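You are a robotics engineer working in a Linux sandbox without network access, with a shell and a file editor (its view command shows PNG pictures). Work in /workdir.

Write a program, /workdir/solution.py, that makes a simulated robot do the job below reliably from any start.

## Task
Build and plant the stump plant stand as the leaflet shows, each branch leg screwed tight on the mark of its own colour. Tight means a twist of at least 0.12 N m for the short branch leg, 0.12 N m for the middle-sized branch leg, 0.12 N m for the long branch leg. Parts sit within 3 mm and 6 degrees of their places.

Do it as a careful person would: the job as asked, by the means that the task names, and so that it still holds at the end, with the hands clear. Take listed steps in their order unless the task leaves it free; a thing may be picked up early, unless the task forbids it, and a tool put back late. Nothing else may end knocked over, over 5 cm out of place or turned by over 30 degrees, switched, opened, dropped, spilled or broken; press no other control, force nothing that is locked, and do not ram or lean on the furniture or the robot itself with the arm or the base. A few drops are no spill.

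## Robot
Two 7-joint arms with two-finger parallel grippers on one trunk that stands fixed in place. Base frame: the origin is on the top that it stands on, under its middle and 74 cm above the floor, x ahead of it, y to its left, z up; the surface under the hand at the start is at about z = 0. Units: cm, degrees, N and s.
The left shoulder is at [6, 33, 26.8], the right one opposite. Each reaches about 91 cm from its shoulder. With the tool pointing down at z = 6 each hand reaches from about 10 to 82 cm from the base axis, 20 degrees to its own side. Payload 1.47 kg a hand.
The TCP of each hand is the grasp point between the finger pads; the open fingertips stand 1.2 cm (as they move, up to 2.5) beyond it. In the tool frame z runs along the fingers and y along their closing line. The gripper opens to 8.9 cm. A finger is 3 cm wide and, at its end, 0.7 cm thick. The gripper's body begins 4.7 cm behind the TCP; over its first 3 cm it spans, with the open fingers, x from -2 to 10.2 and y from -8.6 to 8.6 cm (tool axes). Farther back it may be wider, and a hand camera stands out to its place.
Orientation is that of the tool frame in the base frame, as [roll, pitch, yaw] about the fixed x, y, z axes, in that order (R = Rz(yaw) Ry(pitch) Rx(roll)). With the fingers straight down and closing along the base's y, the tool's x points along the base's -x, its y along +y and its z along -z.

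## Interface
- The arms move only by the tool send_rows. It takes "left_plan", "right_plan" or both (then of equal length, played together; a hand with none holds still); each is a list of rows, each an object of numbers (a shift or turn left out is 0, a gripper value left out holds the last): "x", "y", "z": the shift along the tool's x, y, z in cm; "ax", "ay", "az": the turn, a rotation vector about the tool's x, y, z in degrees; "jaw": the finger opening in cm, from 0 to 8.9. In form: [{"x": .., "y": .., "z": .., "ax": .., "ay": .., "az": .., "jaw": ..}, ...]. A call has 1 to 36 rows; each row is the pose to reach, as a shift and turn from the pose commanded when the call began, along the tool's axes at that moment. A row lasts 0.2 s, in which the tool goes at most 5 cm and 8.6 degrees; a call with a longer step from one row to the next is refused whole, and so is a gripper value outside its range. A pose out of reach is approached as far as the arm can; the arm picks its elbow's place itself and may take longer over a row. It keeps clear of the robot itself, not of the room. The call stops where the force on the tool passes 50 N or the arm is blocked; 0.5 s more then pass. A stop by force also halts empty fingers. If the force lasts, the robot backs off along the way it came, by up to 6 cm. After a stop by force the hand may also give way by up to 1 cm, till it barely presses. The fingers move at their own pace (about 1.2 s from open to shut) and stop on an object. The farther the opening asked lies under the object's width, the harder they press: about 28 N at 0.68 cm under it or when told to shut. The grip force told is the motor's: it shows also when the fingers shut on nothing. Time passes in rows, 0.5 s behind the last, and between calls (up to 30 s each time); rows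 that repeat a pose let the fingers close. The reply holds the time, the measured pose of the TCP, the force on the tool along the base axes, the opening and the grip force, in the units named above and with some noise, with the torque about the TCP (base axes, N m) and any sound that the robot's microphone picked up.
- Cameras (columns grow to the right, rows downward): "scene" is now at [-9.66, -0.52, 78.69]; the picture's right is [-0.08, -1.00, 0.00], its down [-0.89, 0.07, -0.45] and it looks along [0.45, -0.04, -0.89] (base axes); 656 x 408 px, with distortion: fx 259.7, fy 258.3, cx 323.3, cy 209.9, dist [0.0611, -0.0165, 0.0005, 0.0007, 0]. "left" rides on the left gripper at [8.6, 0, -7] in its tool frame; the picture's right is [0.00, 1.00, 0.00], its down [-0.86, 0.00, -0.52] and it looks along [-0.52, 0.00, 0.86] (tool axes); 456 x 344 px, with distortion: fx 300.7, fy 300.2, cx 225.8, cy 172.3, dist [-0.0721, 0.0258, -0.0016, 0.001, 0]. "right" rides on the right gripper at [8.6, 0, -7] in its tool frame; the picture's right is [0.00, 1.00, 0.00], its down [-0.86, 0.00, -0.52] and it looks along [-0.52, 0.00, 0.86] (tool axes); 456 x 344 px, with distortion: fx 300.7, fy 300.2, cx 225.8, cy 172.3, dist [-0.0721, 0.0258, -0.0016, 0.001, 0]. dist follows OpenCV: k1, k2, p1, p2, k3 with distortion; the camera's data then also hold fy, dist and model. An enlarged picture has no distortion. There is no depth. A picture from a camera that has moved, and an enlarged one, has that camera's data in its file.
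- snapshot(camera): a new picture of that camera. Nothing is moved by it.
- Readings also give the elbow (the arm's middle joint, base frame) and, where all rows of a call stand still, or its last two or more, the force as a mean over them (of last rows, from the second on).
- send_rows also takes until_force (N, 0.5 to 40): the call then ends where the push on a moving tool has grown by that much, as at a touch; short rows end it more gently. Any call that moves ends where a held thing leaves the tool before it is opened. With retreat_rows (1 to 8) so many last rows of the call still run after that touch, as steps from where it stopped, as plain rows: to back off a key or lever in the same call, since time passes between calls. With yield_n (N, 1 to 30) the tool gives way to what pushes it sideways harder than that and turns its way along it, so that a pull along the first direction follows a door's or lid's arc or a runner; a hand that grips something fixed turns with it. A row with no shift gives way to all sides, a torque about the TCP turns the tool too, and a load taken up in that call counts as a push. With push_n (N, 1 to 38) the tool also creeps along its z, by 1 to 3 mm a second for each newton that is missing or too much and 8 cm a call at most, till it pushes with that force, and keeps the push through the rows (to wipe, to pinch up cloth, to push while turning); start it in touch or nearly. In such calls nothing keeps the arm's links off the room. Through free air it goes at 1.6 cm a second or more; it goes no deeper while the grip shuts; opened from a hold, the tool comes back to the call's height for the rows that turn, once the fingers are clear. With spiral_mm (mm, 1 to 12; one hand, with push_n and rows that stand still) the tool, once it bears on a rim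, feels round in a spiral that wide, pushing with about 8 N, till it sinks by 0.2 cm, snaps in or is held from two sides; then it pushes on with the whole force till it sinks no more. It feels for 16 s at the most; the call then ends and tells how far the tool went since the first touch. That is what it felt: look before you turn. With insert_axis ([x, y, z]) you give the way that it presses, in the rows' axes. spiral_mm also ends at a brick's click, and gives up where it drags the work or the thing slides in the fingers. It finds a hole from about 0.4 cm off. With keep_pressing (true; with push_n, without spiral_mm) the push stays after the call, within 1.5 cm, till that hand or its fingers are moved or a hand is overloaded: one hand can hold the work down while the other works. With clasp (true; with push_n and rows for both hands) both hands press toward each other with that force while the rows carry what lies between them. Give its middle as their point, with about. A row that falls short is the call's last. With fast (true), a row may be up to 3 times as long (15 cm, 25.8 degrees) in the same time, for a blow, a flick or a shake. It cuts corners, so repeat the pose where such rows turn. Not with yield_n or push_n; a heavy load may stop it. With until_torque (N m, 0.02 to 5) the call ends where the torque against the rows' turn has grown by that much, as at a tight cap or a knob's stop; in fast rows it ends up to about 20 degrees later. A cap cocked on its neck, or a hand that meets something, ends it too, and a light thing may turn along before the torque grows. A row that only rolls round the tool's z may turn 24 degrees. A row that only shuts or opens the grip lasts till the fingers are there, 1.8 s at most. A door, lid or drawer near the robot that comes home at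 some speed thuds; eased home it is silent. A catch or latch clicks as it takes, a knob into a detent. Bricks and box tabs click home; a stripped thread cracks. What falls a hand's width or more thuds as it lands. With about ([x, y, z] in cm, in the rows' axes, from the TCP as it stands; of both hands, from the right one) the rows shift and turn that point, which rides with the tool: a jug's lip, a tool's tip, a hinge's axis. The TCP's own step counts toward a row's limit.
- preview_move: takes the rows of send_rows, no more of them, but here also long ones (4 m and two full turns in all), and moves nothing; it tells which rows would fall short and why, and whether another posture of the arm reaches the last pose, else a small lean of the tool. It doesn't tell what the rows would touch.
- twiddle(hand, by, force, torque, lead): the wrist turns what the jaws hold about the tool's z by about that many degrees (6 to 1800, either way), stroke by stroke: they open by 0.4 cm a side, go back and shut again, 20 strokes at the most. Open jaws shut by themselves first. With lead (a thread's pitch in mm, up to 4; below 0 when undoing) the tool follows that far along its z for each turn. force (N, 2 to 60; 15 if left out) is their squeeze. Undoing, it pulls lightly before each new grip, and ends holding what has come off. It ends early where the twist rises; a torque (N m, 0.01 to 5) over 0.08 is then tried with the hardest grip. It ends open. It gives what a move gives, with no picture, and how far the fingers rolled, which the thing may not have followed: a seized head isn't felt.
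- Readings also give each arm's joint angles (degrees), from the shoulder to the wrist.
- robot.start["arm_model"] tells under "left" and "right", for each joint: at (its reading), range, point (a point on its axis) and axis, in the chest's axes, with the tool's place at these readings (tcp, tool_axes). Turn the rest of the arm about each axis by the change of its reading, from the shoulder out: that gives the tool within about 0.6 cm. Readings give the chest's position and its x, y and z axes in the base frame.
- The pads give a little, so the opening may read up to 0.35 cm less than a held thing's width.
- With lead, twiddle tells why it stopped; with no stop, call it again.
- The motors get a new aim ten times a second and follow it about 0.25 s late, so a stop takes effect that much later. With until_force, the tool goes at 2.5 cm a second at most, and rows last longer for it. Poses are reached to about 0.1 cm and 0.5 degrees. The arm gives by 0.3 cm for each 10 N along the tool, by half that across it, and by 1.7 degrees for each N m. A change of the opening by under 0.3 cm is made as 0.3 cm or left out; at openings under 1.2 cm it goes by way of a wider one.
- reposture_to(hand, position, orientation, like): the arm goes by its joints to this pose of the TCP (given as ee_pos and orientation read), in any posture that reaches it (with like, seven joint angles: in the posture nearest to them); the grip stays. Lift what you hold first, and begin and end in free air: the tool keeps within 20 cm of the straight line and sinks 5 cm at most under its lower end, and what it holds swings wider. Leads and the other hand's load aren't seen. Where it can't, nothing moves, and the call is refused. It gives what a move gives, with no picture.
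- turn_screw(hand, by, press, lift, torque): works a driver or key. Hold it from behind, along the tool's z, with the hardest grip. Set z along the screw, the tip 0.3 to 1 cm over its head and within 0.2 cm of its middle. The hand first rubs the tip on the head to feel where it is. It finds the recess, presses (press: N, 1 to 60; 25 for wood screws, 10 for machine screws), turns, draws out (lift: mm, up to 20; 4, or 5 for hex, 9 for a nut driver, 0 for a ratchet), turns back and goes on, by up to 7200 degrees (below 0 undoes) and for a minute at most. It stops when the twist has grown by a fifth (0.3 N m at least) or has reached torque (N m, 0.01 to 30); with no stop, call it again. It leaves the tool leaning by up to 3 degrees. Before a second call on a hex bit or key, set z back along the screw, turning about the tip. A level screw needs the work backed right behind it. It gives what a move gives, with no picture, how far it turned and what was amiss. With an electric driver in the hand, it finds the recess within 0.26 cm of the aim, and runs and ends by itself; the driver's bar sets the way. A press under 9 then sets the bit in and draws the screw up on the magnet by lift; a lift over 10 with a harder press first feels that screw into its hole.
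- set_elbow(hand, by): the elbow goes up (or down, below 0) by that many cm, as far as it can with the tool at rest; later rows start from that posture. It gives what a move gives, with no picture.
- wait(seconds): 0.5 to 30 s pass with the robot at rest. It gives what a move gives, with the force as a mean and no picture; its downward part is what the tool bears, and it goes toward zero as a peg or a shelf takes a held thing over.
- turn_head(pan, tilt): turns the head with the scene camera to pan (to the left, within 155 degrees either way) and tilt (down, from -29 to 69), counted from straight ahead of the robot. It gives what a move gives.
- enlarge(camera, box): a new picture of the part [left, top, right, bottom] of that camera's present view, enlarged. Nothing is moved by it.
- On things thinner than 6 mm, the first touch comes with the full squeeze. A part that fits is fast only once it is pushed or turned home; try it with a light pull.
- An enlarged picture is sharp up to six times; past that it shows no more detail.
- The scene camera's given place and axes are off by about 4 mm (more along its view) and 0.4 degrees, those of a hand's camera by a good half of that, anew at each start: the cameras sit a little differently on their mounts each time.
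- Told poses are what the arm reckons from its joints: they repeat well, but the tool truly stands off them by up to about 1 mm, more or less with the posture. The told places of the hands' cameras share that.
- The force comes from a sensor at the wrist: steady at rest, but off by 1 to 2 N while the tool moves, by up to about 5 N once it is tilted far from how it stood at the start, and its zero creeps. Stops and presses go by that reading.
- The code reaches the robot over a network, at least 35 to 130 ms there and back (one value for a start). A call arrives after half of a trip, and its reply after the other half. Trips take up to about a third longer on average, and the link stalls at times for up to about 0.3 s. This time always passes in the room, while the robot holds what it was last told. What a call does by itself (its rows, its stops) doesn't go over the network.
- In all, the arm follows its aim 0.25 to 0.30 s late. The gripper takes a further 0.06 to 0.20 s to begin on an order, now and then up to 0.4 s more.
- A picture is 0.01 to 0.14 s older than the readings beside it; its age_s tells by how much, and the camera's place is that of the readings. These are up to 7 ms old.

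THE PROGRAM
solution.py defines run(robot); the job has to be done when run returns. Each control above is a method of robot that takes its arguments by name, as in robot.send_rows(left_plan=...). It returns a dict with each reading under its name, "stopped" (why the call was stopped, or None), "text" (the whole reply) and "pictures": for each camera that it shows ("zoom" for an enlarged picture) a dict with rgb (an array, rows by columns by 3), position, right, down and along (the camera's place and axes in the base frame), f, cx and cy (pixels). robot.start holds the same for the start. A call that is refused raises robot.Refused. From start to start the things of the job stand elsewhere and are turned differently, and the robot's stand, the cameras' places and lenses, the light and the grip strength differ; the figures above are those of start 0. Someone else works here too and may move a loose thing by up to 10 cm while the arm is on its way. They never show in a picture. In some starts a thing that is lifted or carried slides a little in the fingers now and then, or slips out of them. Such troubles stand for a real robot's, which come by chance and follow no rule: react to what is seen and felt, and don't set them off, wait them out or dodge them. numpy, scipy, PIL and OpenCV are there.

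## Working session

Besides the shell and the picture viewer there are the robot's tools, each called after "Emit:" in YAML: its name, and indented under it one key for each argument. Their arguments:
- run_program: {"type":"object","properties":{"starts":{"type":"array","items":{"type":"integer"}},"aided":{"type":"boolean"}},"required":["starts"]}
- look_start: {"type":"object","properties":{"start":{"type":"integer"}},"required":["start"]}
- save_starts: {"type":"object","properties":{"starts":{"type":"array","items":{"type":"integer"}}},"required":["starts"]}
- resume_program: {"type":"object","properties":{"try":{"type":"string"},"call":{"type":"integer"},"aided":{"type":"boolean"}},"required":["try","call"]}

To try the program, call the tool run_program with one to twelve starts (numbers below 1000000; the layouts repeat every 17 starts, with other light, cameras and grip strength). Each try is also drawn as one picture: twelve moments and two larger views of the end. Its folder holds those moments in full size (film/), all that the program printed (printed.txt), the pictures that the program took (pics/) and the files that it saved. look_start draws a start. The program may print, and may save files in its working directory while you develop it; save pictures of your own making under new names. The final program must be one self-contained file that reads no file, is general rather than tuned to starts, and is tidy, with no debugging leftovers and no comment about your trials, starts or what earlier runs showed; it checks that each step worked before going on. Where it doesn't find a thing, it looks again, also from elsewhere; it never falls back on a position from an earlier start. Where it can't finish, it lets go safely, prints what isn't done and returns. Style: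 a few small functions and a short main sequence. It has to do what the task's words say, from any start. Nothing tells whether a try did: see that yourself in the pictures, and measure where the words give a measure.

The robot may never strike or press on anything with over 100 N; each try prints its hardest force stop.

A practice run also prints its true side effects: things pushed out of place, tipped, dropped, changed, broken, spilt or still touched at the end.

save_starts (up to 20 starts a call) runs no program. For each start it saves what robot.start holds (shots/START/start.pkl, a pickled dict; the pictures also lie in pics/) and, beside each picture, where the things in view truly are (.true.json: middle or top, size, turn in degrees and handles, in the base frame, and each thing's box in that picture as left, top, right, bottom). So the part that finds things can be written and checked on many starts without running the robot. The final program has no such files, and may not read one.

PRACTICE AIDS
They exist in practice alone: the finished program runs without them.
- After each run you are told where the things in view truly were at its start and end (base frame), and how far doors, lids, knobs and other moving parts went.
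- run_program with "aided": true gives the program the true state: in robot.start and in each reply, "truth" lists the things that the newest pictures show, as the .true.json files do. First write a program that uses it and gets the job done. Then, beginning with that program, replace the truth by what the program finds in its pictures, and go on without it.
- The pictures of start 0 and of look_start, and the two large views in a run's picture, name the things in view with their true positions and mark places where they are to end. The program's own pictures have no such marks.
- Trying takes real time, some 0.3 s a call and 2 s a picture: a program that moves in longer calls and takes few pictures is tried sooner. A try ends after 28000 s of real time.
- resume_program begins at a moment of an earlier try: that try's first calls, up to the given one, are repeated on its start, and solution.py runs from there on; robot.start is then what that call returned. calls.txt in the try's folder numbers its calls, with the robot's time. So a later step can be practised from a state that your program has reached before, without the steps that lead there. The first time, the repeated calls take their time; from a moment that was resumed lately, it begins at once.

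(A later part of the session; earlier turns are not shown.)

View /tmp/m.png

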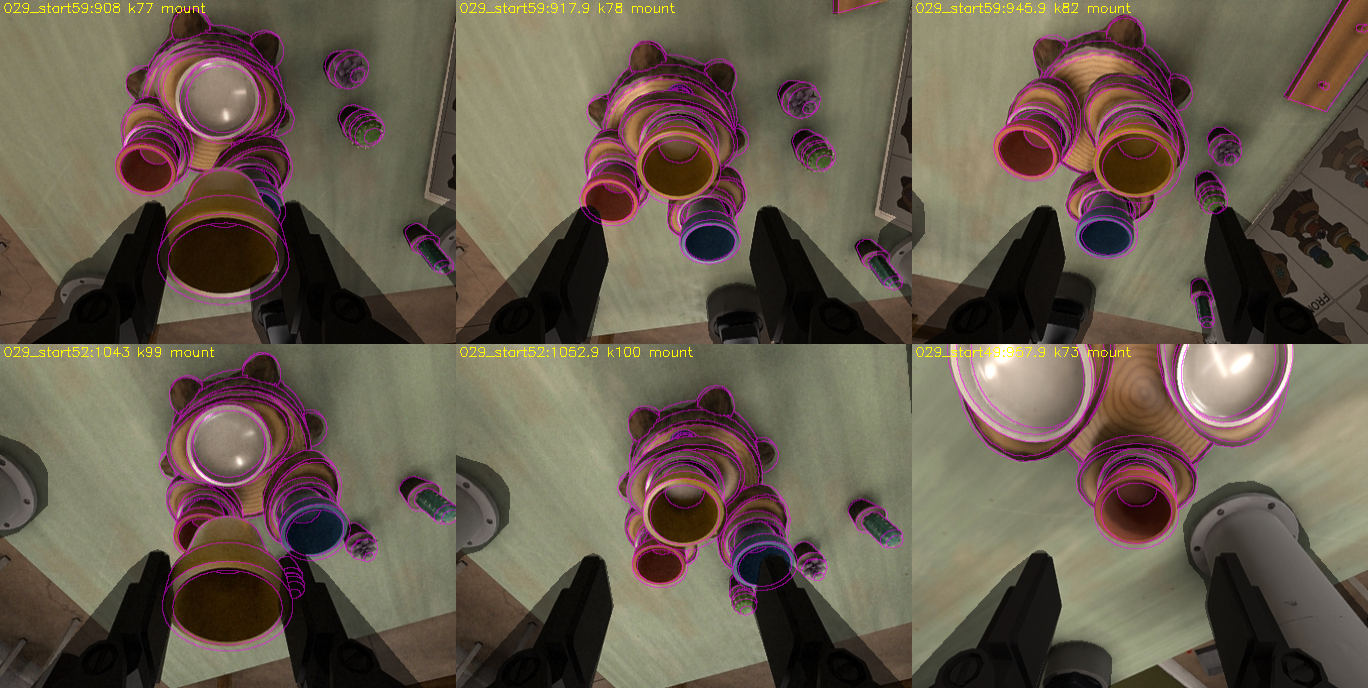

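```bash
cd /workdir && wc -l src/*.py && cat dev/build.sh && ls && cat src/g_task.py
```

```text
   72 src/a_head.py
  153 src/b_shapes.py
   30 src/c_colours.py
  254 src/c_vision.py
  122 src/d_arm.py
  307 src/e_scene.py
  274 src/f_robot.py
  695 src/g_task.py
 1907 total
#!/bin/bash
# usage: build.sh [dev]
cd /workdir; cat src/*.py > solution.py
[ "$1" = dev ] && cat dev/hooks.py >> solution.py
python3 -m py_compile solution.py && wc -l solution.py
__pycache__
data
dev
pics
runs
shots
solution.py
src
start0


# ---------------------------------------------------------------- looking for things

AHEAD = -8


def cheapest(plans):
    return min(filter(None, plans), key=lambda plan: plan.cost + 1.5 * plan.hand.parked, default=None)


def view(hands, target, distance, yaws, tilts):
    """A picture of a point by the hand that gets there most easily, or None if none does."""
    plan = cheapest(hand.plan_view(target, distance, yaws, tilts) for hand in hands)
    with contextlib.suppress(Changed):
        if plan and plan.cost < 50:
            plan.hand.travel(plan)
            return plan.hand.look()
    return None


def locate_stand(scene, picture, others=(), but=None):
    """Bring the stand's pose up to date from a picture; tells whether it shows there."""
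    stand = scene.stand(but)
    for reach, angles in ((0.2, [0]), (2, [0, -8, 8]), (12, range(-45, 46, 15))):
        score, seen = best_match([stand.turned((0, 0, angle)) for angle in angles], picture, reach)
        if reach > 2:
            score, seen = best_match([seen.turned((0, 0, angle)) for angle in (0, -6, 6)], picture, 1.5)
        found = fit(seen, others, [picture], (0.3, 0.3, 0, 0, 0, 3), reach=0.5)
        if found.share > 0.55 and score > LIKELY:
            scene.stump.pose = found.pose
            return True
    return False


def survey(cell):
    """Look over the whole table with the head, the arms out of the way."""
    scene = cell.scene
    for hand in cell.hands:
        hand.park()
    scene.follow_leaflet(cell.overview(AHEAD))
    doubted, scene.unseen = scene.unseen, scene.spots(3, 2)
    picture = cell.close_overview()
    if scene.stump:
        locate_stand(scene, picture)
    scene.take_in(picture)
    scene.unseen = np.unique(np.vstack([doubted, scene.unseen]), axis=0)


def peer(cell):
    """Look with a hand at the part of the table that is most worth a look; False once all has been seen."""
    scene = cell.scene
    scene.unseen = scene.unseen[scene.unseen[:, 0] > 0]
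    if not len(scene.unseen):
        return False
    focus = scene.focus
    if focus is None:
        focus = np.median([thing.middle() for thing in scene.things() + scene.furniture[:1]], 0)
    nearby = (norm(scene.unseen[:, None] - scene.unseen, axis=2) < 9).sum(1)
    under = np.min([norm(scene.unseen - hand.arm.base, axis=1) for hand in cell.hands] + [norm(scene.unseen, axis=1)], 0)
    spot = scene.unseen[np.argmax(np.sqrt(nearby) - norm(scene.unseen - focus, axis=1) / 7 - 9 * (under < 8))]
    scene.unseen = scene.unseen[norm(scene.unseen - spot, axis=1) > 5]
    if picture := view(cell.hands, spot, 42, range(0, 360, 30), (-25, 0, 20)):
        scene.take_in(picture)
    return True


def search(cell, kind):
    """The most promising thing of a kind; looks further and further, if need be all over the table, till one shows well."""
    scene = cell.scene

    def promise(thing):
        return min(thing.trust, 0.6) - thing.setbacks / 30

    for looks in range(60):
        found = [thing for thing in scene.loose if thing.kind == kind and promise(thing) > CERTAIN - looks / 25]
        if found:
            return max(found, key=lambda thing: promise(thing) + (thing.trust - thing.setbacks) / 5 + thing.bottom() / 20)
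        if not peer(cell):
            survey(cell)
            scene.unseen = scene.spots(3, 2)
    raise Setback(f'the {kind} is nowhere to be seen')


def get_bearings(cell):
    scene = cell.scene
    for hand in cell.hands:
        hand.move(lifted(hand.pose, max(0, 40 - hand.pose[2, 3])))
    for hand in cell.hands:
        hand.park()
    scene.furnish([cell.overview(pan) for pan in (50, -60, AHEAD)])
    survey(cell)
    for looks in range(40):
        if not scene.stump or looks < 4 and any(map(scene.missing, STOCK)):
            peer(cell)
    if not scene.stump:
        raise Setback('the stump is nowhere to be seen')


def calibrate(hand):
    """Find how the camera sits on the hand, from views of the stand from several sides."""
    scene, pictures = hand.scene, []
    top = max(part.middle()[2] for part in scene.built())
    for turn, distance in zip(range(0, 360, 90), (32, 22, 28, 22)):
        target = placed(scene.stump.pose, (0, 0, top / 2 + 3))
        if picture := view([hand], target, distance + top / 2, turn + np.arange(-30, 31, 15), (-15, 0)):
            if not locate_stand(scene, picture):
                raise Setback('the stand is not where it was')
            pictures.append(picture)
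    if len(pictures) > 1:
        found = fit(scene.stand(), [], pictures, (1, 1, 0, 0, 0, 3, 0.2, 0.2, 0.3, 0.2, 0.2, 0.2), reach=0.8)
        if found.share < 0.5:
            raise Setback('the views of the stand disagree')
        scene.stump.pose, hand.mount = found.pose, hand.mount @ found.mount
        for picture in pictures:
            picture.pose = picture.pose @ found.mount
            scene.take_in(picture)
    hand.calibrated = True


def examine(scene, picture, thing):
    """Take in a close picture of a loose thing and its neighbours; raises if it does not lie there as expected."""
    leaning = lean(thing.pose)
    scene.loose.remove(thing)
    scene.review(picture)
    seen = scene.scrutinise(thing, picture)
    thing.pose, thing.trust, thing.error = seen.pose, seen.trust, seen.error
    if seen.trust > LIKELY:
        for double in [other for other in scene.loose if alike(other, thing)]:
            scene.lose(double)
        scene.loose.append(thing)
    else:
        scene.lose(thing)
    scene.discover(picture)
    if seen.trust <= LIKELY or abs(lean(thing.pose) - leaning) > 8:
        raise Changed(f'the {thing.kind} does not lie as it seemed to')


# ---------------------------------------------------------------- picking up and setting down

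# How a kind is held: the height of the grip on its axis, how far the fingertips reach past that and its width there;
# and the leans at which it may be let go of, best first. Flat things that lean less than a right angle drop upright.
Grip = namedtuple('Grip', 'height depth width leans')
FLAT, POT, PLANT, LEG = (0, 50, 62, 72, 180), (0, 76, 95, 180), (0, 85), (0, 90)
GRIPS = {'short leg': Grip(2, 1, 2.2, LEG), 'middle leg': Grip(3.6, 1, 2.2, LEG), 'long leg': Grip(6, 1, 2.2, LEG),
         'slice': Grip(1.1, 0.7, 5.8, FLAT), 'saucer': Grip(1.1, 0.6, 5.1, FLAT), 'orange pot': Grip(3.5, 1.1, 4.75, POT),
         'blue pot': Grip(3.5, 1.1, 4.75, POT), 'yellow pot': Grip(3.5, 1.1, 4.75, POT),
         'rosette': Grip(4.5, 0.6, 3.7, PLANT), 'barrel cactus': Grip(4.8, 0.8, 3.4, PLANT),
         'column cactus': Grip(5.6, 1, 2.1, PLANT)}
PLAY, NARROW_PLAY = 1.5, 0.6
TILTS = (0, -20, 20, -33, 33, -50, 50)
AROUND = range(0, 360, 15)


def grasp_pose(thing, yaw, tilt, shallower=0):
    """The tool's pose for holding a thing, with the fingers' corners clear of what it lies on and of its foot."""
    grip, tip = GRIPS[thing.kind], fingertip(GRIPS[thing.kind].width)
    across = placed(spin(-yaw), thing.pose[:3, 1])
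    bank = (heading(across[1:]) + 90) % 180 - 90 if thing.kind == 'slice' else 0
    pose = hand_pose(placed(thing.pose, (0, 0, grip.height)), yaw, tilt, bank)
    pose = pose @ frame((-np.clip(tilt / 35, -1, 1) * 0.9, 0, grip.depth - tip))
    corners = list(itertools.product((-1.55, 1.55), (-grip.width / 2 - 1.4, grip.width / 2 + 1.4), [tip]))
    for up in [np.array([0, 0, 1])] + [thing.pose[:3, 2]] * int(45 < lean(thing.pose) < 135):
        pose = frame(up * max(0, (thing.points() @ up).min() + 0.3 - (placed(pose, corners) @ up).min())) @ pose
    return lifted(pose, shallower)


def grasp_yaws(thing):
    if thing.kind == 'slice':
        return heading(thing.pose[:, 1]) + np.array([90, 270])
    return heading(thing.pose[:, 2]) + np.array([0, 180]) if aslant(thing) else np.array(AROUND)


def from_above(pose, back=0, height=7):
    """The way down to a pose, from a hover that stands back so that the camera sees ahead of the fingers."""
    ahead = pose[:3, 0] * (1, 1, 0)
    return [frame(-back * ahead / norm(ahead)) @ lifted(pose, height), lifted(pose, height / 2), pose]


def plan_grasp(hand, thing, yaws, tilt):
    """A grasp with well opened fingers or, where there is no room for that, with a narrow and shallow one."""
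    for play, shallower, cost in ((PLAY, 0, 0), (NARROW_PLAY, 0.4 * (abs(tilt) < 10), 4)):
        approaches = [from_above(grasp_pose(thing, yaw, tilt, shallower)) for yaw in yaws]
        plan = hand.plan(np.array(approaches), cost + abs(tilt) / 20, GRIPS[thing.kind].width + play,
                         hand.scene.things(but=thing), least=0.15 - 0.15 * min(thing.setbacks, 3) * (play < PLAY))
        if plan:
            return plan
    return None


def plan_placing(hand, held, goals, costs=0):
    """A plan that brings a thing, held like this, down on one of the goals."""
    approaches = [from_above(goal @ inv(held.pose), back=3) for goal in goals]
    return hand.plan(np.array(approaches), costs, GRIPS[held.kind].width + PLAY, hand.scene.things(),
                     least=0.15 - 0.1 * min(hand.cell.tries, 4))


def free_spots(scene, near, takers):
    """Bare spots that one of the takers reaches well, those near a point and with the most room first."""
    spots = scene.spots(4, 11)
    reached = np.any([np.abs(norm(spots - hand.arm.base, axis=1) - 49) < 18 for hand in takers], 0)
    spots = spots[reached & (spots[:, 0] > 10)]
    room = gaps(np.c_[spots + (0, 0, 2), np.full(len(spots), 8)][:, None], scene.things() + scene.furniture) + 8
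    room = np.min([room, *(norm(spots - hand.arm.base, axis=1) - 12 for hand in takers[0].cell.hands),
                   norm(spots[:, None] - scene.unseen, axis=2).min(1, initial=99) + 6.5], 0)
    order = np.argsort(norm(spots - near, axis=1) - 5 * room)
    return spots[order[room[order] > 6]]


def plan_setting_down(hand, held, spots):
    """A plan that puts a held thing on one of the first spots, as upright as the grasp allows.

    A thing that has to stay lying gets room beyond its top, for the grasp that will stand it up.
    """
    scene, upright = hand.scene, heading(-held.pose[2::-2, 2])
    for rank, leaning in enumerate(GRIPS[held.kind].leans):
        thing = held.at(hand_pose((0, 0, 0), 0, upright - np.sign(upright) * leaning) @ held.pose)
        posture = frame(-np.array([*thing.middle()[:2], thing.bottom()])) @ thing.pose
        body = carried((posture @ inv(held.pose))[None], BODY_BALLS)[0]
        for first in range(0, min(len(spots), 60), 20) if (body[:, 2] - body[:, 3]).min() > 0.15 else ():
            goals = np.array([frame(spot, (0, 0, yaw)) @ posture
                              for spot in spots[first:first + 20] for yaw in range(0, 360, 40)])
            beyond = carried(goals, np.array([(0, 0, 12, 8), (0, 0, 20, 8)])) + [(0, 0, 10, 0), (0, 0, 18, 0)]
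            cramped = (4 - gaps(beyond, scene.things() + scene.furniture)) * (75 < leaning < 180)
            costs = np.arange(len(goals)) // 9 / 12 + (11 + 3 * hand.cell.tries) * rank + abs(upright) / 30 + cramped
            if plan := plan_placing(hand, held, goals, costs):
                return plan
    return None


def plan_relay(cell, thing, takers):
    """The grasp by either hand after which a thing can best be put down where one of the takers can lift it."""
    spots, yaws, best = free_spots(cell.scene, thing.middle(), takers), grasp_yaws(thing), None
    grasps = [plan_grasp(hand, thing, some, tilt) for hand in cell.hands for tilt in TILTS
              for some in (yaws[:, None] if len(yaws) == 2 else [yaws])]
    for plan in sorted(filter(None, grasps), key=lambda plan: plan.cost):
        if not best or plan.cost + 2 < best.cost:
            onward = plan_setting_down(plan.hand, thing.at(inv(plan.poses[-1]) @ thing.pose), spots)
            best = cheapest([best, onward and plan._replace(cost=plan.cost + onward.cost)])
    return best


def sight_load(hand, picture, held):
    """A held thing as a picture shows it near the given pose in the tool's frame."""
    slack = (0.2, 0.02, 0.5, 0, 2, 2 * (held.kind == 'slice'))
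    found = fit(held.at(hand.pose @ held.pose), [], [picture], slack, hand.pose, 0.6)
    return held.at(inv(hand.pose) @ found.pose if found.share > 0.4 else held.pose)


def close_on(hand, thing):
    """Shut the fingers on a thing, and note how it sits and how it looks between them."""
    grip, pose = GRIPS[thing.kind], inv(hand.pose) @ thing.pose
    hand.grip(0)
    if abs(hand.width - grip.width) > 1.2:
        raise Setback(f'the fingers missed the {thing.kind}')
    hand.scene.loose.remove(thing)
    hand.held = thing.at(frame((0, -placed(pose, (0, 0, grip.height))[1], 0)) @ pose)
    hand.held_width, hand.seeming = hand.width, sight_load(hand, hand.look(), hand.held)


def pick_up(thing, plan):
    hand = plan.hand
    hand.travel(plan)
    examine(hand.scene, hand.look(), thing)
    tilt, yaw = heading(-plan.poses[-1][2, 2::-2]), heading(plan.poses[-1][:, 1]) + 90
    yaws = [other for other in grasp_yaws(thing) if abs((other - yaw + 180) % 360 - 180) < 25]
    plan = yaws and plan_grasp(hand, thing, yaws, tilt)
    if not plan or apart(plan.poses[0], hand.pose) > 3 or np.abs(plan.joints - hand.joints).max() > 40:
        raise Changed(f'the {thing.kind} needs another grasp')
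    hand.move(plan.poses[0], jaw=plan.width)
    hand.grip(plan.width)
    work = plan.poses[-1]
    hand.move(work, 0.5, until_force=5)
    if norm(hand.pose[:3, 3] - work[:3, 3]) > 0.45:
        raise Setback(f'the fingers did not get down to the {thing.kind}')
    hand.centre(lifted(work, max(0, hand.pose[2, 3] - work[2, 3] - 0.1)))
    close_on(hand, thing)
    hand.move(lifted(hand.pose, 7), 2.5)


def check_load(hand, picture):
    """Bring the pose of the held thing up to date if it has slid along the fingers or turned between them."""
    seen = sight_load(hand, picture, hand.seeming)
    sight, shift = seen.middle() - hand.camera[:3, 3], seen.middle() - hand.seeming.middle()
    slide, turn = shift[2] - shift[0] * sight[2] / sight[0], twist(seen.pose @ inv(hand.seeming.pose))[5]
    change = frame((0, 0, slide * (abs(slide) > 0.15)), (0, 0, turn * (abs(turn) > 1)))
    hand.held.pose, hand.seeming.pose = change @ hand.held.pose, change @ hand.seeming.pose


def touch_down(hand, work, above):
    """Lower the held thing until it bears; gives its height over where it belongs."""
    hand.move(lifted(work, max(above + 1, hand.pose[2, 3] - work[2, 3] - 2)))
    if not hand.move(lifted(work, above), 0.4, until_force=4):
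        hand.centre(lifted(work, above))
< truncated lines 320-381 >
...d, thing, grasp_yaws(thing), 0) for hand in takers if lean(thing.pose) < 8)
    relay = None if direct and direct.cost < 6 else plan_relay(cell, thing, takers)
    if direct and not (relay and relay.cost + 2 < direct.cost):
        return thing, direct, True
    if relay:
        return thing, relay, False
    if thing.error > 0.55 and (picture := view(cell.hands, thing.middle(), 22, range(0, 360, 20), (0, -20, 20))):
        examine(scene, picture, thing)
        thing.error = min(thing.error, 0.5)
        raise Changed(f'the {thing.kind} needed a closer look')
    for other in sorted(scene.loose, key=lambda other: apart(other.pose, thing.pose)):
        if other is not thing and other.kind in GRIPS and apart(other.pose, thing.pose) < 12:
            if plan := plan_relay(cell, other, takers):
                return other, plan, False
    return None


def spins(kind, goal):
    return [goal @ spin(angle) for angle in ((0, 180) if kind == 'slice' else AROUND)]


def fetch(cell, kind, seat):
    """Get a thing of this kind upright into a hand that can put it on its seat, and give that hand."""
    scene, model = cell.scene, Thing(kind, np.eye(4))
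    held = model.at(inv(grasp_pose(model, 0, 0)))
    for attempt in range(12):
        wanted = search(cell, kind)
        cell.tries += attempt > 2
        takers = [hand for hand in cell.hands if plan_placing(hand, held, spins(kind, scene.stump.pose @ seat))]
        if not takers:
            raise Setback(f'neither hand can bring the {kind} to its place')
        try:
            stubborn = wanted.setbacks % 3 == 2
            if stubborn or not (choice := choose(cell, wanted, takers)):
                wanted.setbacks += 1
                if stubborn:
                    shove(cell, wanted, takers)
                continue
            thing, plan, direct = choice
            pick_up(thing, plan)
        except Changed:
            wanted.setbacks += attempt > 3
            continue
        except Setback:
            wanted.setbacks += 1
            raise
        if direct and abs(plan.hand.width - GRIPS[kind].width) < 0.5:
            return plan.hand
        set_down(plan.hand, takers)
    wanted.setbacks += 1
    raise Setback(f'the {kind} keeps getting away')


# ---------------------------------------------------------------- building

COLUMNS = {'red': ('short leg', 'slice', 'saucer', 'orange pot', 'rosette'),
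           'yellow': ('middle leg', 'slice', 'saucer', 'blue pot', 'barrel cactus'),
           'blue': ('long leg', 'slice', 'saucer', 'yellow pot', 'column cactus')}
# For each layer: how high its part hangs when it misses its seat, how high it may stay once it has found it,
# and how far off the middle it may seem to be.
Layer = namedtuple('Layer', 'missed seated off')
LAYERS = [Layer(0.8, 0.6, 0.5), Layer(1.05, 0.45, 0.35), Layer(0.4, 0.2, 0.28), Layer(1.05, 0.5, 0.17),
          Layer(1.05, 0.6, 0.6)]
LEG_LAYER, SLICE_LAYER, POT_LAYER = 0, 1, 3
TIGHT = 0.2


def seat_of(mark, layer):
    """Where a layer's part belongs over a mark, in the stump's frame; slices lie along the stump's rim."""
    leg = Thing(COLUMNS[mark][0], np.eye(4)).height - 1.05
    return STUDS[mark] @ frame((0, 0, sum((leg, 1.6, 0.55, 0.55)[:layer])), (0, 0, 90))


def level(hand, goal):
    """The tool's pose, turned no further than needed, that has the held thing upright on a goal."""
    angle = heading((inv(goal) @ hand.load().pose)[:, 0])
    return goal @ spin(180 * round(angle / 180) if hand.held.kind == 'slice' else angle) @ inv(hand.held.pose)


def feel_for_stud(hand, work, seated):
    """Rub the held leg round in a widening spiral until it sinks, so lightly that the stump stays put."""
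    for first in range(1, 40, 3):
        if hand.pose[2, 3] - work[2, 3] > seated:
            turn = np.arange(first, first + 3) ** 0.5 * 3.4
            spiral = np.c_[np.cos(turn), np.sin(turn), 0 * turn] * turn[:, None] / 55
            hand.send([{'x': x, 'y': y} for x, y, _ in placed(inv(hand.pose) @ work, spiral).tolist()], push_n=3)


def sink(hand, work, layer):
    """Lower the held part on to its seat; tells whether it got there. Nothing is rubbed on a slice, which would turn."""
    limits = LAYERS[layer]
    if limits.seated < touch_down(hand, work, limits.missed + 0.3) < limits.missed + 0.4:
        if layer == LEG_LAYER:
            feel_for_stud(hand, work, limits.seated)
        if layer == SLICE_LAYER:
            hand.send([{}] * 2, push_n=4, spiral_mm=4)
    return -0.9 < hand.pose[2, 3] - work[2, 3] < limits.seated


def locate_seat(scene, picture, mark, layer, others=()):
    """Where a picture shows that a part belongs, by the whole stand and by the part under it; None if it does not."""
    if not locate_stand(scene, picture, others, but=(mark, layer)):
        return None
    goal = scene.stump.pose @ seat_of(mark, layer)
    if layer:
        under, rest = scene.part(mark, layer - 1), scene.stand(but=(mark, layer - 1))
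        found = fit(under, [rest, *others], [picture], (0.2, 0.2, 0, 0, 0, 2), reach=0.4)
        goal[:2, 3] += (found.pose - under.pose)[:2, 3] / 2 * (found.share > 0.4)
    return goal


def mount(hand, mark, layer):
    """Put the held part on its seat, let go, and check by eye that it sits there."""
    scene, kind = hand.scene, hand.held.kind
    plan = plan_placing(hand, hand.held, spins(kind, scene.stump.pose @ seat_of(mark, layer)))
    if not plan:
        raise Setback(f'there is no way down to the place of the {kind}')
    hand.travel(plan)
    picture = hand.look()
    check_load(hand, picture)
    goal = locate_seat(scene, picture, mark, layer, [hand.load()])
    if goal is None:
        raise Setback('the stand is not where it was')
    work = level(hand, goal)
    if apart(work, plan.poses[-1]) > 1.5:
        raise Changed('the stand has moved')
    if not sink(hand, work, layer):
        hand.move(lifted(hand.pose, 7), 2.5)
        hand.held.setbacks += 1
        raise (Changed if hand.held.setbacks < 3 else Setback)(f'the {kind} did not find its seat')
    hand.send([{}] * 3, push_n=3)
    part = release(hand)
    scene.loose.remove(part)
    scene.mounted[mark, layer] = part.at(seat_of(mark, layer))
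    picture = hand.look()
    if not (sits(scene, picture, mark, layer, goal) or check_seat(scene, picture, mark, layer)):
        scene.unmount(picture, mark)
        raise Changed(f'the {kind} does not sit in its place')
    if misplaced(scene, picture, mark, range(layer)):
        inspect(hand.cell, [mark])


def sits(scene, picture, mark, layer, goal, leeway=0):
    """Whether a picture shows a part at its goal, or a loose leg as far over it as its thread leaves it."""
    part = scene.part(mark, layer).at(lifted(goal, 0.4 * (mark not in scene.tight)))
    others = [scene.stand(but=(mark, layer)), *scene.loose]
    if layer < scene.top(mark):
        seen = fit(part, others, [picture], (0.3, 0.3, 0, 0, 0, 6 * (layer == SLICE_LAYER)), reach=0.7)
        shows = seen.share > 0.4
    else:
        seen = track(part, picture, 0.8, others)
        shows = seen.trust > 0.15
    off = twist(inv(goal) @ seen.pose)
    return shows and norm(off[:2]) < LAYERS[layer].off + leeway and abs(off[5]) < 4 + 10 * leeway


def check_seat(scene, picture, mark, layer, leeway=0):
    """Whether a picture shows the stand with a part on its seat."""
    goal = locate_seat(scene, picture, mark, layer, [scene.part(mark, layer)])
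    return goal is not None and sits(scene, picture, mark, layer, goal, leeway)


def misplaced(scene, picture, mark, layers):
    """Those of these layers over a mark that a picture shows out of place; covered legs and saucers cannot stray."""
    return [layer for layer in layers if layer in (SLICE_LAYER, POT_LAYER, scene.top(mark))
            and not check_seat(scene, picture, mark, layer, leeway=0.1)]


def confirm(cell, mark):
    """Look at the parts over a mark from up to two sides; if one is out of place, the topmost has to come off."""
    scene, yaws, doubt = cell.scene, np.arange(0, 360, 20), None
    top = scene.top(mark)
    faults, target = range(top + 1), scene.part(mark, top).middle()
    for _ in range(2):
        if picture := view(cell.hands, target, 23, yaws, (0, -15)):
            if not (faults := misplaced(scene, picture, mark, faults)):
                scene.take_in(picture)
                return True
            yaws, doubt = heading(picture.pose[:3, 3] - target) + np.arange(80, 281, 20), picture
    if doubt:
        part = scene.unmount(doubt, mark)
        print(f'The {COLUMNS[mark][faults[0]]} over the {mark} mark is out of place.')
        if faults[0] < top and part in scene.loose and (plan := plan_relay(cell, part, cell.hands)):
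            pick_up(part, plan)
            set_down(plan.hand, cell.hands)
    return not doubt


def inspect(cell, marks=COLUMNS):
    """Strip what stands over these marks down to the parts that still sit on their seats."""
    for mark in marks:
        while cell.scene.top(mark) >= (mark in cell.scene.tight) and not confirm(cell, mark):
            pass


def roll(hand, angle, **options):
    count = int(abs(angle) / 23) + 1
    return hand.send([{'az': angle * k / count} for k in range(1, count + 1)], **options)


def wrist_room(hand, joints, width, things):
    """How far the wrist can roll back and on from a posture."""
    angles = np.arange(-340, 341, 5)
    joints = joints + np.outer(angles * hand.arm.mirror, np.eye(7)[6])
    gap = hand.clearance(joints, width, things, working=True)
    blocked = angles[(gap < min(0.5, gap[angles == 0][0] - 0.05)) | (np.abs(joints[:, 6]) > hand.arm.high[6] - 2)]
    return float(blocked[blocked < 0].max(initial=-345) + 5), float(blocked[blocked > 0].min(initial=345) - 5)


def twist_felt(hand):
    hand.send([{}] * 3)
    return hand.reading('ft_torque')[2]


def stroke(hand, centre, width, things):
    """Roll the open hand back, grip the leg and turn it on; tells whether the wrist felt that it is tight."""
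    back, on = wrist_room(hand, hand.joints, width + PLAY, things)
    roll(hand, back)
    hand.centre(hand_pose(centre, heading(hand.pose[:, 0])))
    zero, start = twist_felt(hand), hand.joints[6]
    hand.grip(0)
    if abs(hand.width - width) > 0.5:
        raise Setback('the fingers missed the leg')
    tight = False
    if roll(hand, on - back - 10, until_torque=0.1):
        for _ in range(12):
            tight = twist_felt(hand) - zero > TIGHT
            if tight or abs(hand.joints[6] - start) > on - back:
                break
            roll(hand, 3)
    hand.let_go()
    return tight


def plan_turning(hand, leg, yaws, things):
    """A grasp of a leg that costs the less, the longer the strokes are that it leaves room for."""
    approaches = [from_above(grasp_pose(leg, yaw, 0)) for yaw in yaws]
    plan = hand.plan(np.array(approaches), 0, GRIPS[leg.kind].width + PLAY, things)
    if not plan:
        return None
    back, on = wrist_room(hand, hand.arm.postures(plan.poses[-1:], [plan.joints])[0][0], plan.width, things)
    return plan._replace(cost=plan.cost + 1500 / (on - back + 1))


def tighten(cell, mark):
    """Screw a seated leg down, stroke by stroke."""
    scene, leg = cell.scene, cell.scene.part(mark, 0)
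    leg.pose, things = lifted(leg.pose, 0.3), scene.loose + [scene.stand(but=(mark, 0))]
    plan = cheapest(plan_turning(hand, leg, yaws, things) for hand in cell.hands for yaws in np.reshape(AROUND, (4, -1)))
    if not plan:
        raise Setback(f'no hand can get at the {leg.kind} to turn it')
    hand = plan.hand
    hand.travel(plan)
    if not check_seat(scene, hand.look(), mark, 0):
        raise Setback(f'the {leg.kind} does not show on its stud')
    work = scene.stump.pose @ inv(things[-1].pose) @ plan.poses[-1]
    if apart(work, plan.poses[-1]) > 1.5:
        raise Changed('the stand has moved')
    hand.move(lifted(work, 7), jaw=plan.width)
    if hand.move(work, 0.5, until_force=5):
        raise Setback(f'the fingers met something on the way to the {leg.kind}')
    if not any(stroke(hand, work[:3, 3], GRIPS[leg.kind].width, things) for _ in range(30)):
        raise Setback(f'the {leg.kind} does not get tight')
    scene.tight.add(mark)
    hand.move(lifted(hand.pose, 7), 2.5)


def jobs(scene):
    """The marks and layers that are still to do, in the leaflet's order."""
    return [(mark, layer) for layer in range(len(LAYERS)) for mark in COLUMNS
            if (mark, layer) not in scene.mounted or layer == 0 and mark not in scene.tight]


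def advance(cell):
    """Take the next step of the leaflet."""
    mark, layer = jobs(cell.scene)[0]
    for hand in cell.hands:
        if not hand.calibrated:
            calibrate(hand)
    if (mark, layer) in cell.scene.mounted:
        tighten(cell, mark)
        print(f'The {COLUMNS[mark][layer]} is tight.')
    else:
        holding = [hand for hand in cell.hands if hand.held]
        mount(holding[0] if holding else fetch(cell, COLUMNS[mark][layer], seat_of(mark, layer)), mark, layer)
        print(f'The {COLUMNS[mark][layer]} sits over the {mark} mark.')
    cell.tries = 0
    if not jobs(cell.scene):
        inspect(cell)


def withdraw(cell):
    """Free the hands gently, put down what they hold and draw them back."""
    for hand in cell.hands:
        if not hand.parked:
            if not hand.held:
                hand.let_go()
            hand.move(lifted(hand.pose, np.clip(32 - hand.pose[2, 3], 0, 7)), 1.5)
            if hand.held:
                set_down(hand, cell.hands)
            hand.park()


def build(cell):
    """Work through the leaflet; after a setback, draw back and look at everything again first."""
    setbacks, shaken = 0, False
    while (shaken or jobs(cell.scene)) and setbacks < 60 and cell.readings['time_s'] < 7000:
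        try:
            if not cell.scene.stump:
                get_bearings(cell)
            elif shaken:
                withdraw(cell)
                survey(cell)
                inspect(cell)
            else:
                advance(cell)
            shaken = False
        except Exception as setback:
            print(f'Setback: {setback}.')
            setbacks, shaken = setbacks + 1, shaken or not isinstance(setback, Changed)
            cell.tries += 1


def stop_safely(cell):
    """Draw the hands back; what one of them cannot put on a bare spot is lowered where it is until it bears."""
    with contextlib.suppress(Setback, cell.robot.Refused):
        withdraw(cell)
    for hand in cell.hands:
        with contextlib.suppress(Setback, cell.robot.Refused):
            if hand.held:
                hand.move(lifted(hand.pose, -hand.load().bottom() - 1), 0.5, until_force=4)
                release(hand)


def run(robot):
    cell = Cell(robot)
    build(cell)
    stop_safely(cell)
    undone = [f'the {COLUMNS[mark][layer]} over the {mark} mark' for mark, layer in jobs(cell.scene)]
    print(f'Not done: {", ".join(undone)}.' if undone else 'The stand is built and planted.')
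```

```bash
cd /workdir && sed -n 312,388p src/g_task.py; cat src/f_robot.py
```

```text
    if not plan:
        raise Setback(f'there is no room to put the {hand.held.kind} down')
    goal = plan.poses[-1] @ hand.held.pose
    hand.travel(plan)
    check_load(hand, hand.look())
    if touch_down(hand, goal @ inv(hand.held.pose), 0.7) > 2.5:
        raise Setback(f'the {hand.held.kind} met something on the way down')
    thing = release(hand)
    thing.pose = goal
    if aslant(thing):
        hand.scene.lose(thing)


def plan_shove(hand, thing, towards):
    """A plan for pushing a thing a little way into the open with shut fingers."""
    others, middle, approaches, costs = hand.scene.things(but=thing), thing.middle(), [], []
    height = (middle[2] if aslant(thing) else thing.bottom() + 0.5) + fingertip(0)
    for angle, side in itertools.product(range(0, 360, 30), (90, 270)):
        way = spin(angle)[:3, 0]
        start = hand_pose((*(middle + way * (((thing.points() - middle) @ way).min() - 2))[:2], height), angle + side)
        approaches.append([lifted(start, 7), start, frame(4.5 * way) @ start])
        room = gaps(thing.shell()[None] + (*4 * way, 0), others + hand.scene.furniture)[0]
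        costs.append(norm(middle + 4 * way - towards) / 2 - 2 * room + 50 * (hand.scene.inland(middle + 4 * way) < 5))
    return hand.plan(np.array(approaches), costs, 0, others)


def shove(cell, thing, takers):
    towards = [*free_spots(cell.scene, thing.middle(), takers), cell.scene.table[:3, 3]][0]
    plan = cheapest(plan_shove(hand, thing, towards) for hand in cell.hands)
    if not plan:
        raise Setback(f'no hand can get at the {thing.kind}')
    hand = plan.hand
    hand.travel(plan)
    hand.grip(0)
    if not hand.move(plan.poses[1], 0.5, until_force=5):
        hand.move(plan.poses[2], 0.5, until_force=7)
    cell.scene.lose(thing)
    hand.move(lifted(hand.pose, 7), 2.5)
    hand.grip(OPEN / 2)


def choose(cell, thing, takers):
    """What to lift next so as to get a thing, how, and whether it can go straight to the stand; or None."""
    scene = cell.scene
    direct = cheapest(plan_grasp(hand, thing, grasp_yaws(thing), 0) for hand in takers if lean(thing.pose) < 8)
    relay = None if direct and direct.cost < 6 else plan_relay(cell, thing, takers)
    if direct and not (relay and relay.cost + 2 < direct.cost):
        return thing, direct, True
    if relay:
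        return thing, relay, False
    if thing.error > 0.55 and (picture := view(cell.hands, thing.middle(), 22, range(0, 360, 20), (0, -20, 20))):
        examine(scene, picture, thing)
        thing.error = min(thing.error, 0.5)
        raise Changed(f'the {thing.kind} needed a closer look')
    for other in sorted(scene.loose, key=lambda other: apart(other.pose, thing.pose)):
        if other is not thing and other.kind in GRIPS and apart(other.pose, thing.pose) < 12:
            if plan := plan_relay(cell, other, takers):
                return other, plan, False
    return None


def spins(kind, goal):
    return [goal @ spin(angle) for angle in ((0, 180) if kind == 'slice' else AROUND)]


def fetch(cell, kind, seat):
    """Get a thing of this kind upright into a hand that can put it on its seat, and give that hand."""
    scene, model = cell.scene, Thing(kind, np.eye(4))
    held = model.at(inv(grasp_pose(model, 0, 0)))
    for attempt in range(12):
        wanted = search(cell, kind)
        cell.tries += attempt > 2
        takers = [hand for hand in cell.hands if plan_placing(hand, held, spins(kind, scene.stump.pose @ seat))]
        if not takers:
            raise Setback(f'neither hand can bring the {kind} to its place')
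        try:
            stubborn = wanted.setbacks % 3 == 2


# ---------------------------------------------------------------- the robot

ROW = ('x', 'y', 'z', 'ax', 'ay', 'az')
FIXED_BALLS, HAND_BALLS = 7, len(ARM_BALLS)
Plan = namedtuple('Plan', 'cost hand joints poses width')


class Cell:
    """The robot in its scene, and its cameras."""

    def __init__(self, robot):
        self.robot, self.readings, self.scene = robot, dict(robot.start), Scene()
        self.hands = [Hand(self, side) for side in ('left', 'right')]
        self.table_colours, self.tries, self.random = {}, 0, np.random.default_rng(0)

    def whim(self, count):
        """Random costs that grow with the failed tries at a step, so that these are not repeated unchanged."""
        return min(self.tries, 4) * (self.random.random(count) + self.random.random()) / 2

    def call(self, control, **arguments):
        reply = getattr(self.robot, control)(**arguments)
        self.readings.update(reply)
        return reply

    def shoot(self, camera, box=(0, 0, 1, 1)):
        """An undistorted picture of a part of the camera's view, given in fractions of its sides."""
        height, width, _ = self.robot.start['pictures'][camera]['rgb'].shape
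        box = np.multiply(box, (width, height, width, height))
        return self.call('enlarge', camera=camera, box=box.tolist())['pictures']['zoom']

    def develop(self, camera, data, mount=np.eye(4), with_leaflet=False):
        """The picture with the robot and the furniture left out and its colours sorted."""
        picture, clusters = Picture(data, mount), [skin(pair, 0.8) for pair in POLE_BALLS.reshape(-1, 2, 4)]
        for hand in self.hands:
            clusters += hand.clusters(hand.side == camera)
        for thing in self.scene.furniture[:1 if with_leaflet else 2]:
            for points in thing.lofts():
                clusters += [np.roll(points[row:row + 2], -side, 1)[:, :3].reshape(-1, 3)
                             for row in range(len(points) - 1) for side in range(0, SIDES, 2)]
        picture.hide(clusters)
        colour = self.scene.table_colour(picture)
        if colour is not None:
            self.table_colours[camera] = colour
        picture.sort_colours(self.table_colours.get(camera, np.median(picture.rgb, (0, 1))))
        return picture

    def overview(self, pan):
        self.call('turn_head', pan=pan, tilt=63)
        return self.develop('scene', self.shoot('scene'), with_leaflet=True)

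    def close_overview(self):
        """The head's view, with the parts of it that hold the table enlarged."""
        whole = self.shoot('scene')
        picture = Picture(whole)
        spots = picture.project(self.scene.unseen) / picture.size
        boxes = [np.array([x, y, x + 0.35, y + 0.35]) for x in (0, 0.325, 0.65) for y in (0, 0.325, 0.65)]
        tiles = [self.shoot('scene', box) for box in boxes if ((spots > box[:2]) & (spots < box[2:])).all(1).sum() > 8]
        return self.develop('scene', stitch(whole, tiles, 3))


class Hand:
    """One arm: its readings, its moves, and the plans that keep it clear of everything."""

    def __init__(self, cell, side):
        self.cell, self.scene, self.side, self.arm = cell, cell.scene, side, Arm(cell.robot.start, side)
        self.camera = inv(self.pose) @ Picture(cell.robot.start['pictures'][side]).pose
        self.mount, self.calibrated, self.parked, self.trail = np.eye(4), False, False, []
        self.held, self.held_width, self.seeming = None, 0, None

    def reading(self, name):
        return np.array(self.cell.readings[f'{self.side}_{name}'], float)

    @property
    def pose(self):
        turn = Rotation.from_euler('xyz', self.reading('orientation'), degrees=True)
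        return frame(self.reading('ee_pos'), turn.as_rotvec(degrees=True))

    @property
    def joints(self):
        return self.reading('joint angles')

    @property
    def width(self):
        return float(self.reading('grip_width'))

    @property
    def other(self):
        return next(hand for hand in self.cell.hands if hand is not self)

    def load(self):
        """The held thing with its pose in the base frame."""
        return self.held.at(self.pose @ self.held.pose)

    def balls(self):
        return self.arm.balls(self.joints[None], self.width)[0]

    def clusters(self, own_camera):
        """Clusters of points whose hulls cover the arm in a picture."""
        balls = self.balls()
        if not own_camera:
            return [skin(pair, 0.8) for pair in np.stack([balls[:-1], balls[1:]], 1)]
        fingers = carried(self.pose[None], finger_balls(self.width)).reshape(2, -1, 4)
        return ([skin(balls[k:k + 2], 0.5) for k in range(HAND_BALLS - 6)]
                + [skin(part, 0.1) for finger in fingers for part in (finger[:13], finger[10:15], finger[14:])])

    def look(self):
        return self.cell.develop(self.side, self.cell.shoot(self.side), self.mount)

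    def act(self, control, **arguments):
        """Make one call that moves the arm; tells whether it ended at a touch or twist that was asked for."""
        self.parked = False
        stop = self.cell.call(control, **arguments)['stopped'] or ''
        if self.held and ('left the tool' in stop or self.width < self.held_width - 1):
            thing, self.held = self.load(), None
            self.scene.lose(thing)
            raise Setback(f'the {thing.kind} slipped out of the fingers')
        if stop and 'asked' not in stop and 'spiral_mm' not in arguments:
            raise Setback(stop)
        return bool(stop)

    def send(self, rows, **options):
        return self.act('send_rows', **{self.side + '_plan': rows}, **options)

    def move(self, goal, step=4, jaw=None, **options):
        """Go straight to a pose; tells whether a touch ended the move."""
        shift = twist(inv(self.pose) @ goal)
        count = int(max(norm(shift[:3]) / step, norm(shift[3:]) / 8)) + 1
        rows = [dict(zip(ROW, (shift * k / count).tolist()), **({} if jaw is None else {'jaw': jaw}))
                for k in range(1, count + 1)]
        return self.send(rows[:36], **options) or count > 36 and self.move(goal, step, jaw, **options)

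    def centre(self, goal):
        """Go to a pose and take out what the joints' friction leaves over."""
        for _ in range(3):
            self.move(goal, 2)
            if apart(self.pose, goal) < 0.04:
                return

    def grip(self, width):
        self.send([{'jaw': width}])

    def let_go(self):
        self.held = None
        self.grip(min(self.width + PLAY, OPEN))

    def clearance(self, joints, width, things, working=False, alone=True):
        """The least gap to anything for each posture.

        While working, fingers and load may come down to the table; if alone, the other arm counts as parked.
        """
        balls = self.arm.balls(joints, width)
        balls[:, :HAND_BALLS, 3] += 0.8
        lowest = (balls[..., 2] - balls[..., 3])[:, FIXED_BALLS:HAND_BALLS + len(BODY_BALLS) if working else None].min(1)
        own = ball_gaps(balls[:, HAND_BALLS - 6:], balls[:, :FIXED_BALLS + 5])
        balls = balls[:, FIXED_BALLS:]
        if self.held and not working:
            load = carried(self.arm.poses(joints), self.held.shell())
            balls, lowest = np.concatenate([balls, load], 1), np.minimum(lowest, load[..., 2].min(1))
        beside = self.other.arm.balls(np.array([[*PARKED, 0]]), OPEN)[0, :HAND_BALLS] if alone else self.other.balls()
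        others = ball_gaps(balls, np.vstack([beside, POLE_BALLS]))
        return np.min([lowest, own, others, gaps(balls, things + self.scene.furniture)], 0)

    def plan(self, approaches, costs, width, things, least=0.15):
        """The cheapest of several approaches, each a row of poses from a free hover down to the work, or None."""
        seeds = [self.arm.guesses(approaches[:, -1], posture) for posture in POSTURES] + [[self.joints] * len(approaches)]
        costs = np.tile(costs + self.cell.whim(len(approaches)), len(seeds))
        approaches, joints = np.vstack([approaches] * len(seeds)), np.vstack(seeds)
        alive, gap = np.arange(len(costs)), np.full(len(costs), 4.0)
        for stage in reversed(range(approaches.shape[1])):
            joints, reached = self.arm.postures(approaches[alive, stage], joints)
            alive, joints = alive[reached], joints[reached]
            if len(alive):
                found = self.clearance(joints, width, things, working=stage > 0) - 0.6 * (stage == 0)
                gap[alive] = np.minimum(gap[alive], found)
                alive, joints = alive[found > least], joints[found > least]
            if not len(alive):
                return None
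        strain = (1 - np.minimum(joints - self.arm.low, self.arm.high - joints) / 15).clip(0).sum(1)
        costs = (costs[alive] + 2 / (0.3 + gap[alive].clip(0)) + strain + np.abs(joints[:, [2, 4]]).sum(1) / 100
                 + np.abs(joints - self.joints) @ (1, 1, 1, 1, 1, 1, 0.5) / 400)
        best = costs.argmin()
        return Plan(costs[best], self, joints[best], approaches[alive[best]], width)

    def detours(self, joints):
        """Ways from a posture to others, higher up or less folded, from which the arm swings more freely."""
        raised, reached = self.arm.postures(np.array([lifted(self.arm.poses(joints[None])[0], by) for by in (9, 20)]),
                                            [joints] * 2)
        upright = [np.r_[joints[0] + joints[2], -12, 0, elbow, 0, elbow - 10, joints[6]] for elbow in (100, 50)]
        opened = [np.r_[joints[:3], max(joints[3] - 40, PARKED[3]), joints[4:]]]
        return ([[]] + [[via] for via in [*raised[reached], *upright, *opened]]
                + [[via, upright[1]] for via in [*raised[reached], *opened]])

    def route(self, goal):
        """A short chain of postures to a goal that stays well clear, and over the table with a load; else the clearest."""
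        clearance = functools.partial(self.clearance, width=self.width, things=self.scene.things(), alone=self.other.parked)
        ends = clearance(np.array([self.joints, goal])) - 0.1
        wanted = np.clip(ends.min(), 0.3, 1.5)

        @functools.cache
        def gap(start, end):
            path = np.linspace(start, end, int(stride(start, end) / 4) + 3)
            found = clearance(path)
            escaping = found > ends[0] + stride(self.joints, path) / 30
            offshore = self.held and self.scene.inland(self.arm.poses(path)[:, :3, 3]).min() < 0
            return found[~escaping].min(initial=min(wanted, 0.25 if offshore else 1.5))

        def least_gap(chain):
            return min(gap(tuple(start), tuple(end)) for start, end in zip(chain, chain[1:]))

        def length(chain):
            return np.abs(np.diff(chain[:, :6], axis=0)).sum() + 30 * len(chain) + 50 * self.cell.whim(1)[0]

        vias = self.cell.random.normal((self.joints + goal) / 2, (25, 20, 25, 25, 40, 30, 70), (60, 7))
        outs = self.detours(self.joints) + [self.trail[:count] for count in (1, 2, 3)]
        chains = sorted((np.array([self.joints, *out, *back[::-1], goal])
                         for out, back in itertools.product(outs, self.detours(goal))), key=length)
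        chains += [np.array([self.joints, via, goal]) for via in vias.clip(self.arm.low, self.arm.high)]
        best = next((chain for chain in chains if least_gap(chain) >= wanted), None)
        best = max(chains, key=least_gap) if best is None else best
        if least_gap(best) < min(0.2, ends[0]):
            raise Changed(f'the {self.side} arm has no clear way')
        return best

    def swing(self, goal, cuts=2):
        """Go to a near posture by the joints or, if that is refused, in halves and at last in rows; tells if it got there."""
        pose = self.arm.poses(goal[None])[0]
        angles = Rotation.from_matrix(pose[:3, :3]).as_euler('xyz', degrees=True)
        try:
            self.act('reposture_to', hand=self.side, position=pose[:3, 3].tolist(), orientation=angles.tolist(),
                     like=goal.tolist())
        except self.cell.robot.Refused:
            if cuts:
                return self.swing((self.joints + goal) / 2, cuts - 1) and self.swing(goal, cuts - 1)
            self.move(pose)
        return norm(self.arm.balls(goal[None], self.width)[0] - self.balls(), axis=1).max() < 7

    def follow(self, goal):
        """Go to a posture, and find a new way wherever the arm strays from the planned one."""
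        for _ in range(4):
            chain = self.route(np.array(goal, float))
            stages = np.vstack([np.linspace(start, end, int(np.abs(end - start)[:6].max() / 60) + 2)[1:]
                                for start, end in zip(chain, chain[1:])])
            if all(map(self.swing, stages)):
                self.trail = [*chain[-2::-1], *self.trail][:3]
                return
            self.cell.tries += 1
        raise Changed(f'the {self.side} arm does not get into its posture')

    def park(self):
        if not self.parked:
            self.follow(np.r_[PARKED, self.joints[6]])
            self.parked = True

    def travel(self, plan):
        self.other.park()
        if not self.held and self.width > plan.width + 0.4:
            self.grip(plan.width)
        self.follow(plan.joints)
        if norm(twist(inv(self.pose) @ plan.poses[0]) / (1, 1, 1, 4, 4, 4)) > 0.6:
            self.move(plan.poses[0])
        if not self.held and self.width < plan.width - 0.4:
            self.grip(plan.width)

    def plan_view(self, target, distance, yaws, tilts):
        """A plan that puts a point in the middle of the hand's picture with nothing in between."""
        aim = frame(-placed(self.camera, (0, 0, distance)))
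        poses = np.array([hand_pose(target, yaw, tilt) @ aim for yaw in yaws for tilt in tilts])
        sight = carried(poses @ self.camera, np.linspace((0, 0, 5, 1), (0, 0, distance - 3, 1), 12))
        posts = np.vstack([hand.balls()[:FIXED_BALLS] for hand in self.cell.hands] + [POLE_BALLS])
        free = np.minimum(gaps(sight, self.scene.furniture), ball_gaps(sight, posts)).clip(None, 4)
        costs = np.where(free > 0, 4 - free, 50) + 2 * (gaps(sight[:, :-1], self.scene.things()) < 0)
        return self.plan(poses[:, None], costs, max(self.width, OPEN / 2), self.scene.things(), least=1.5)
```

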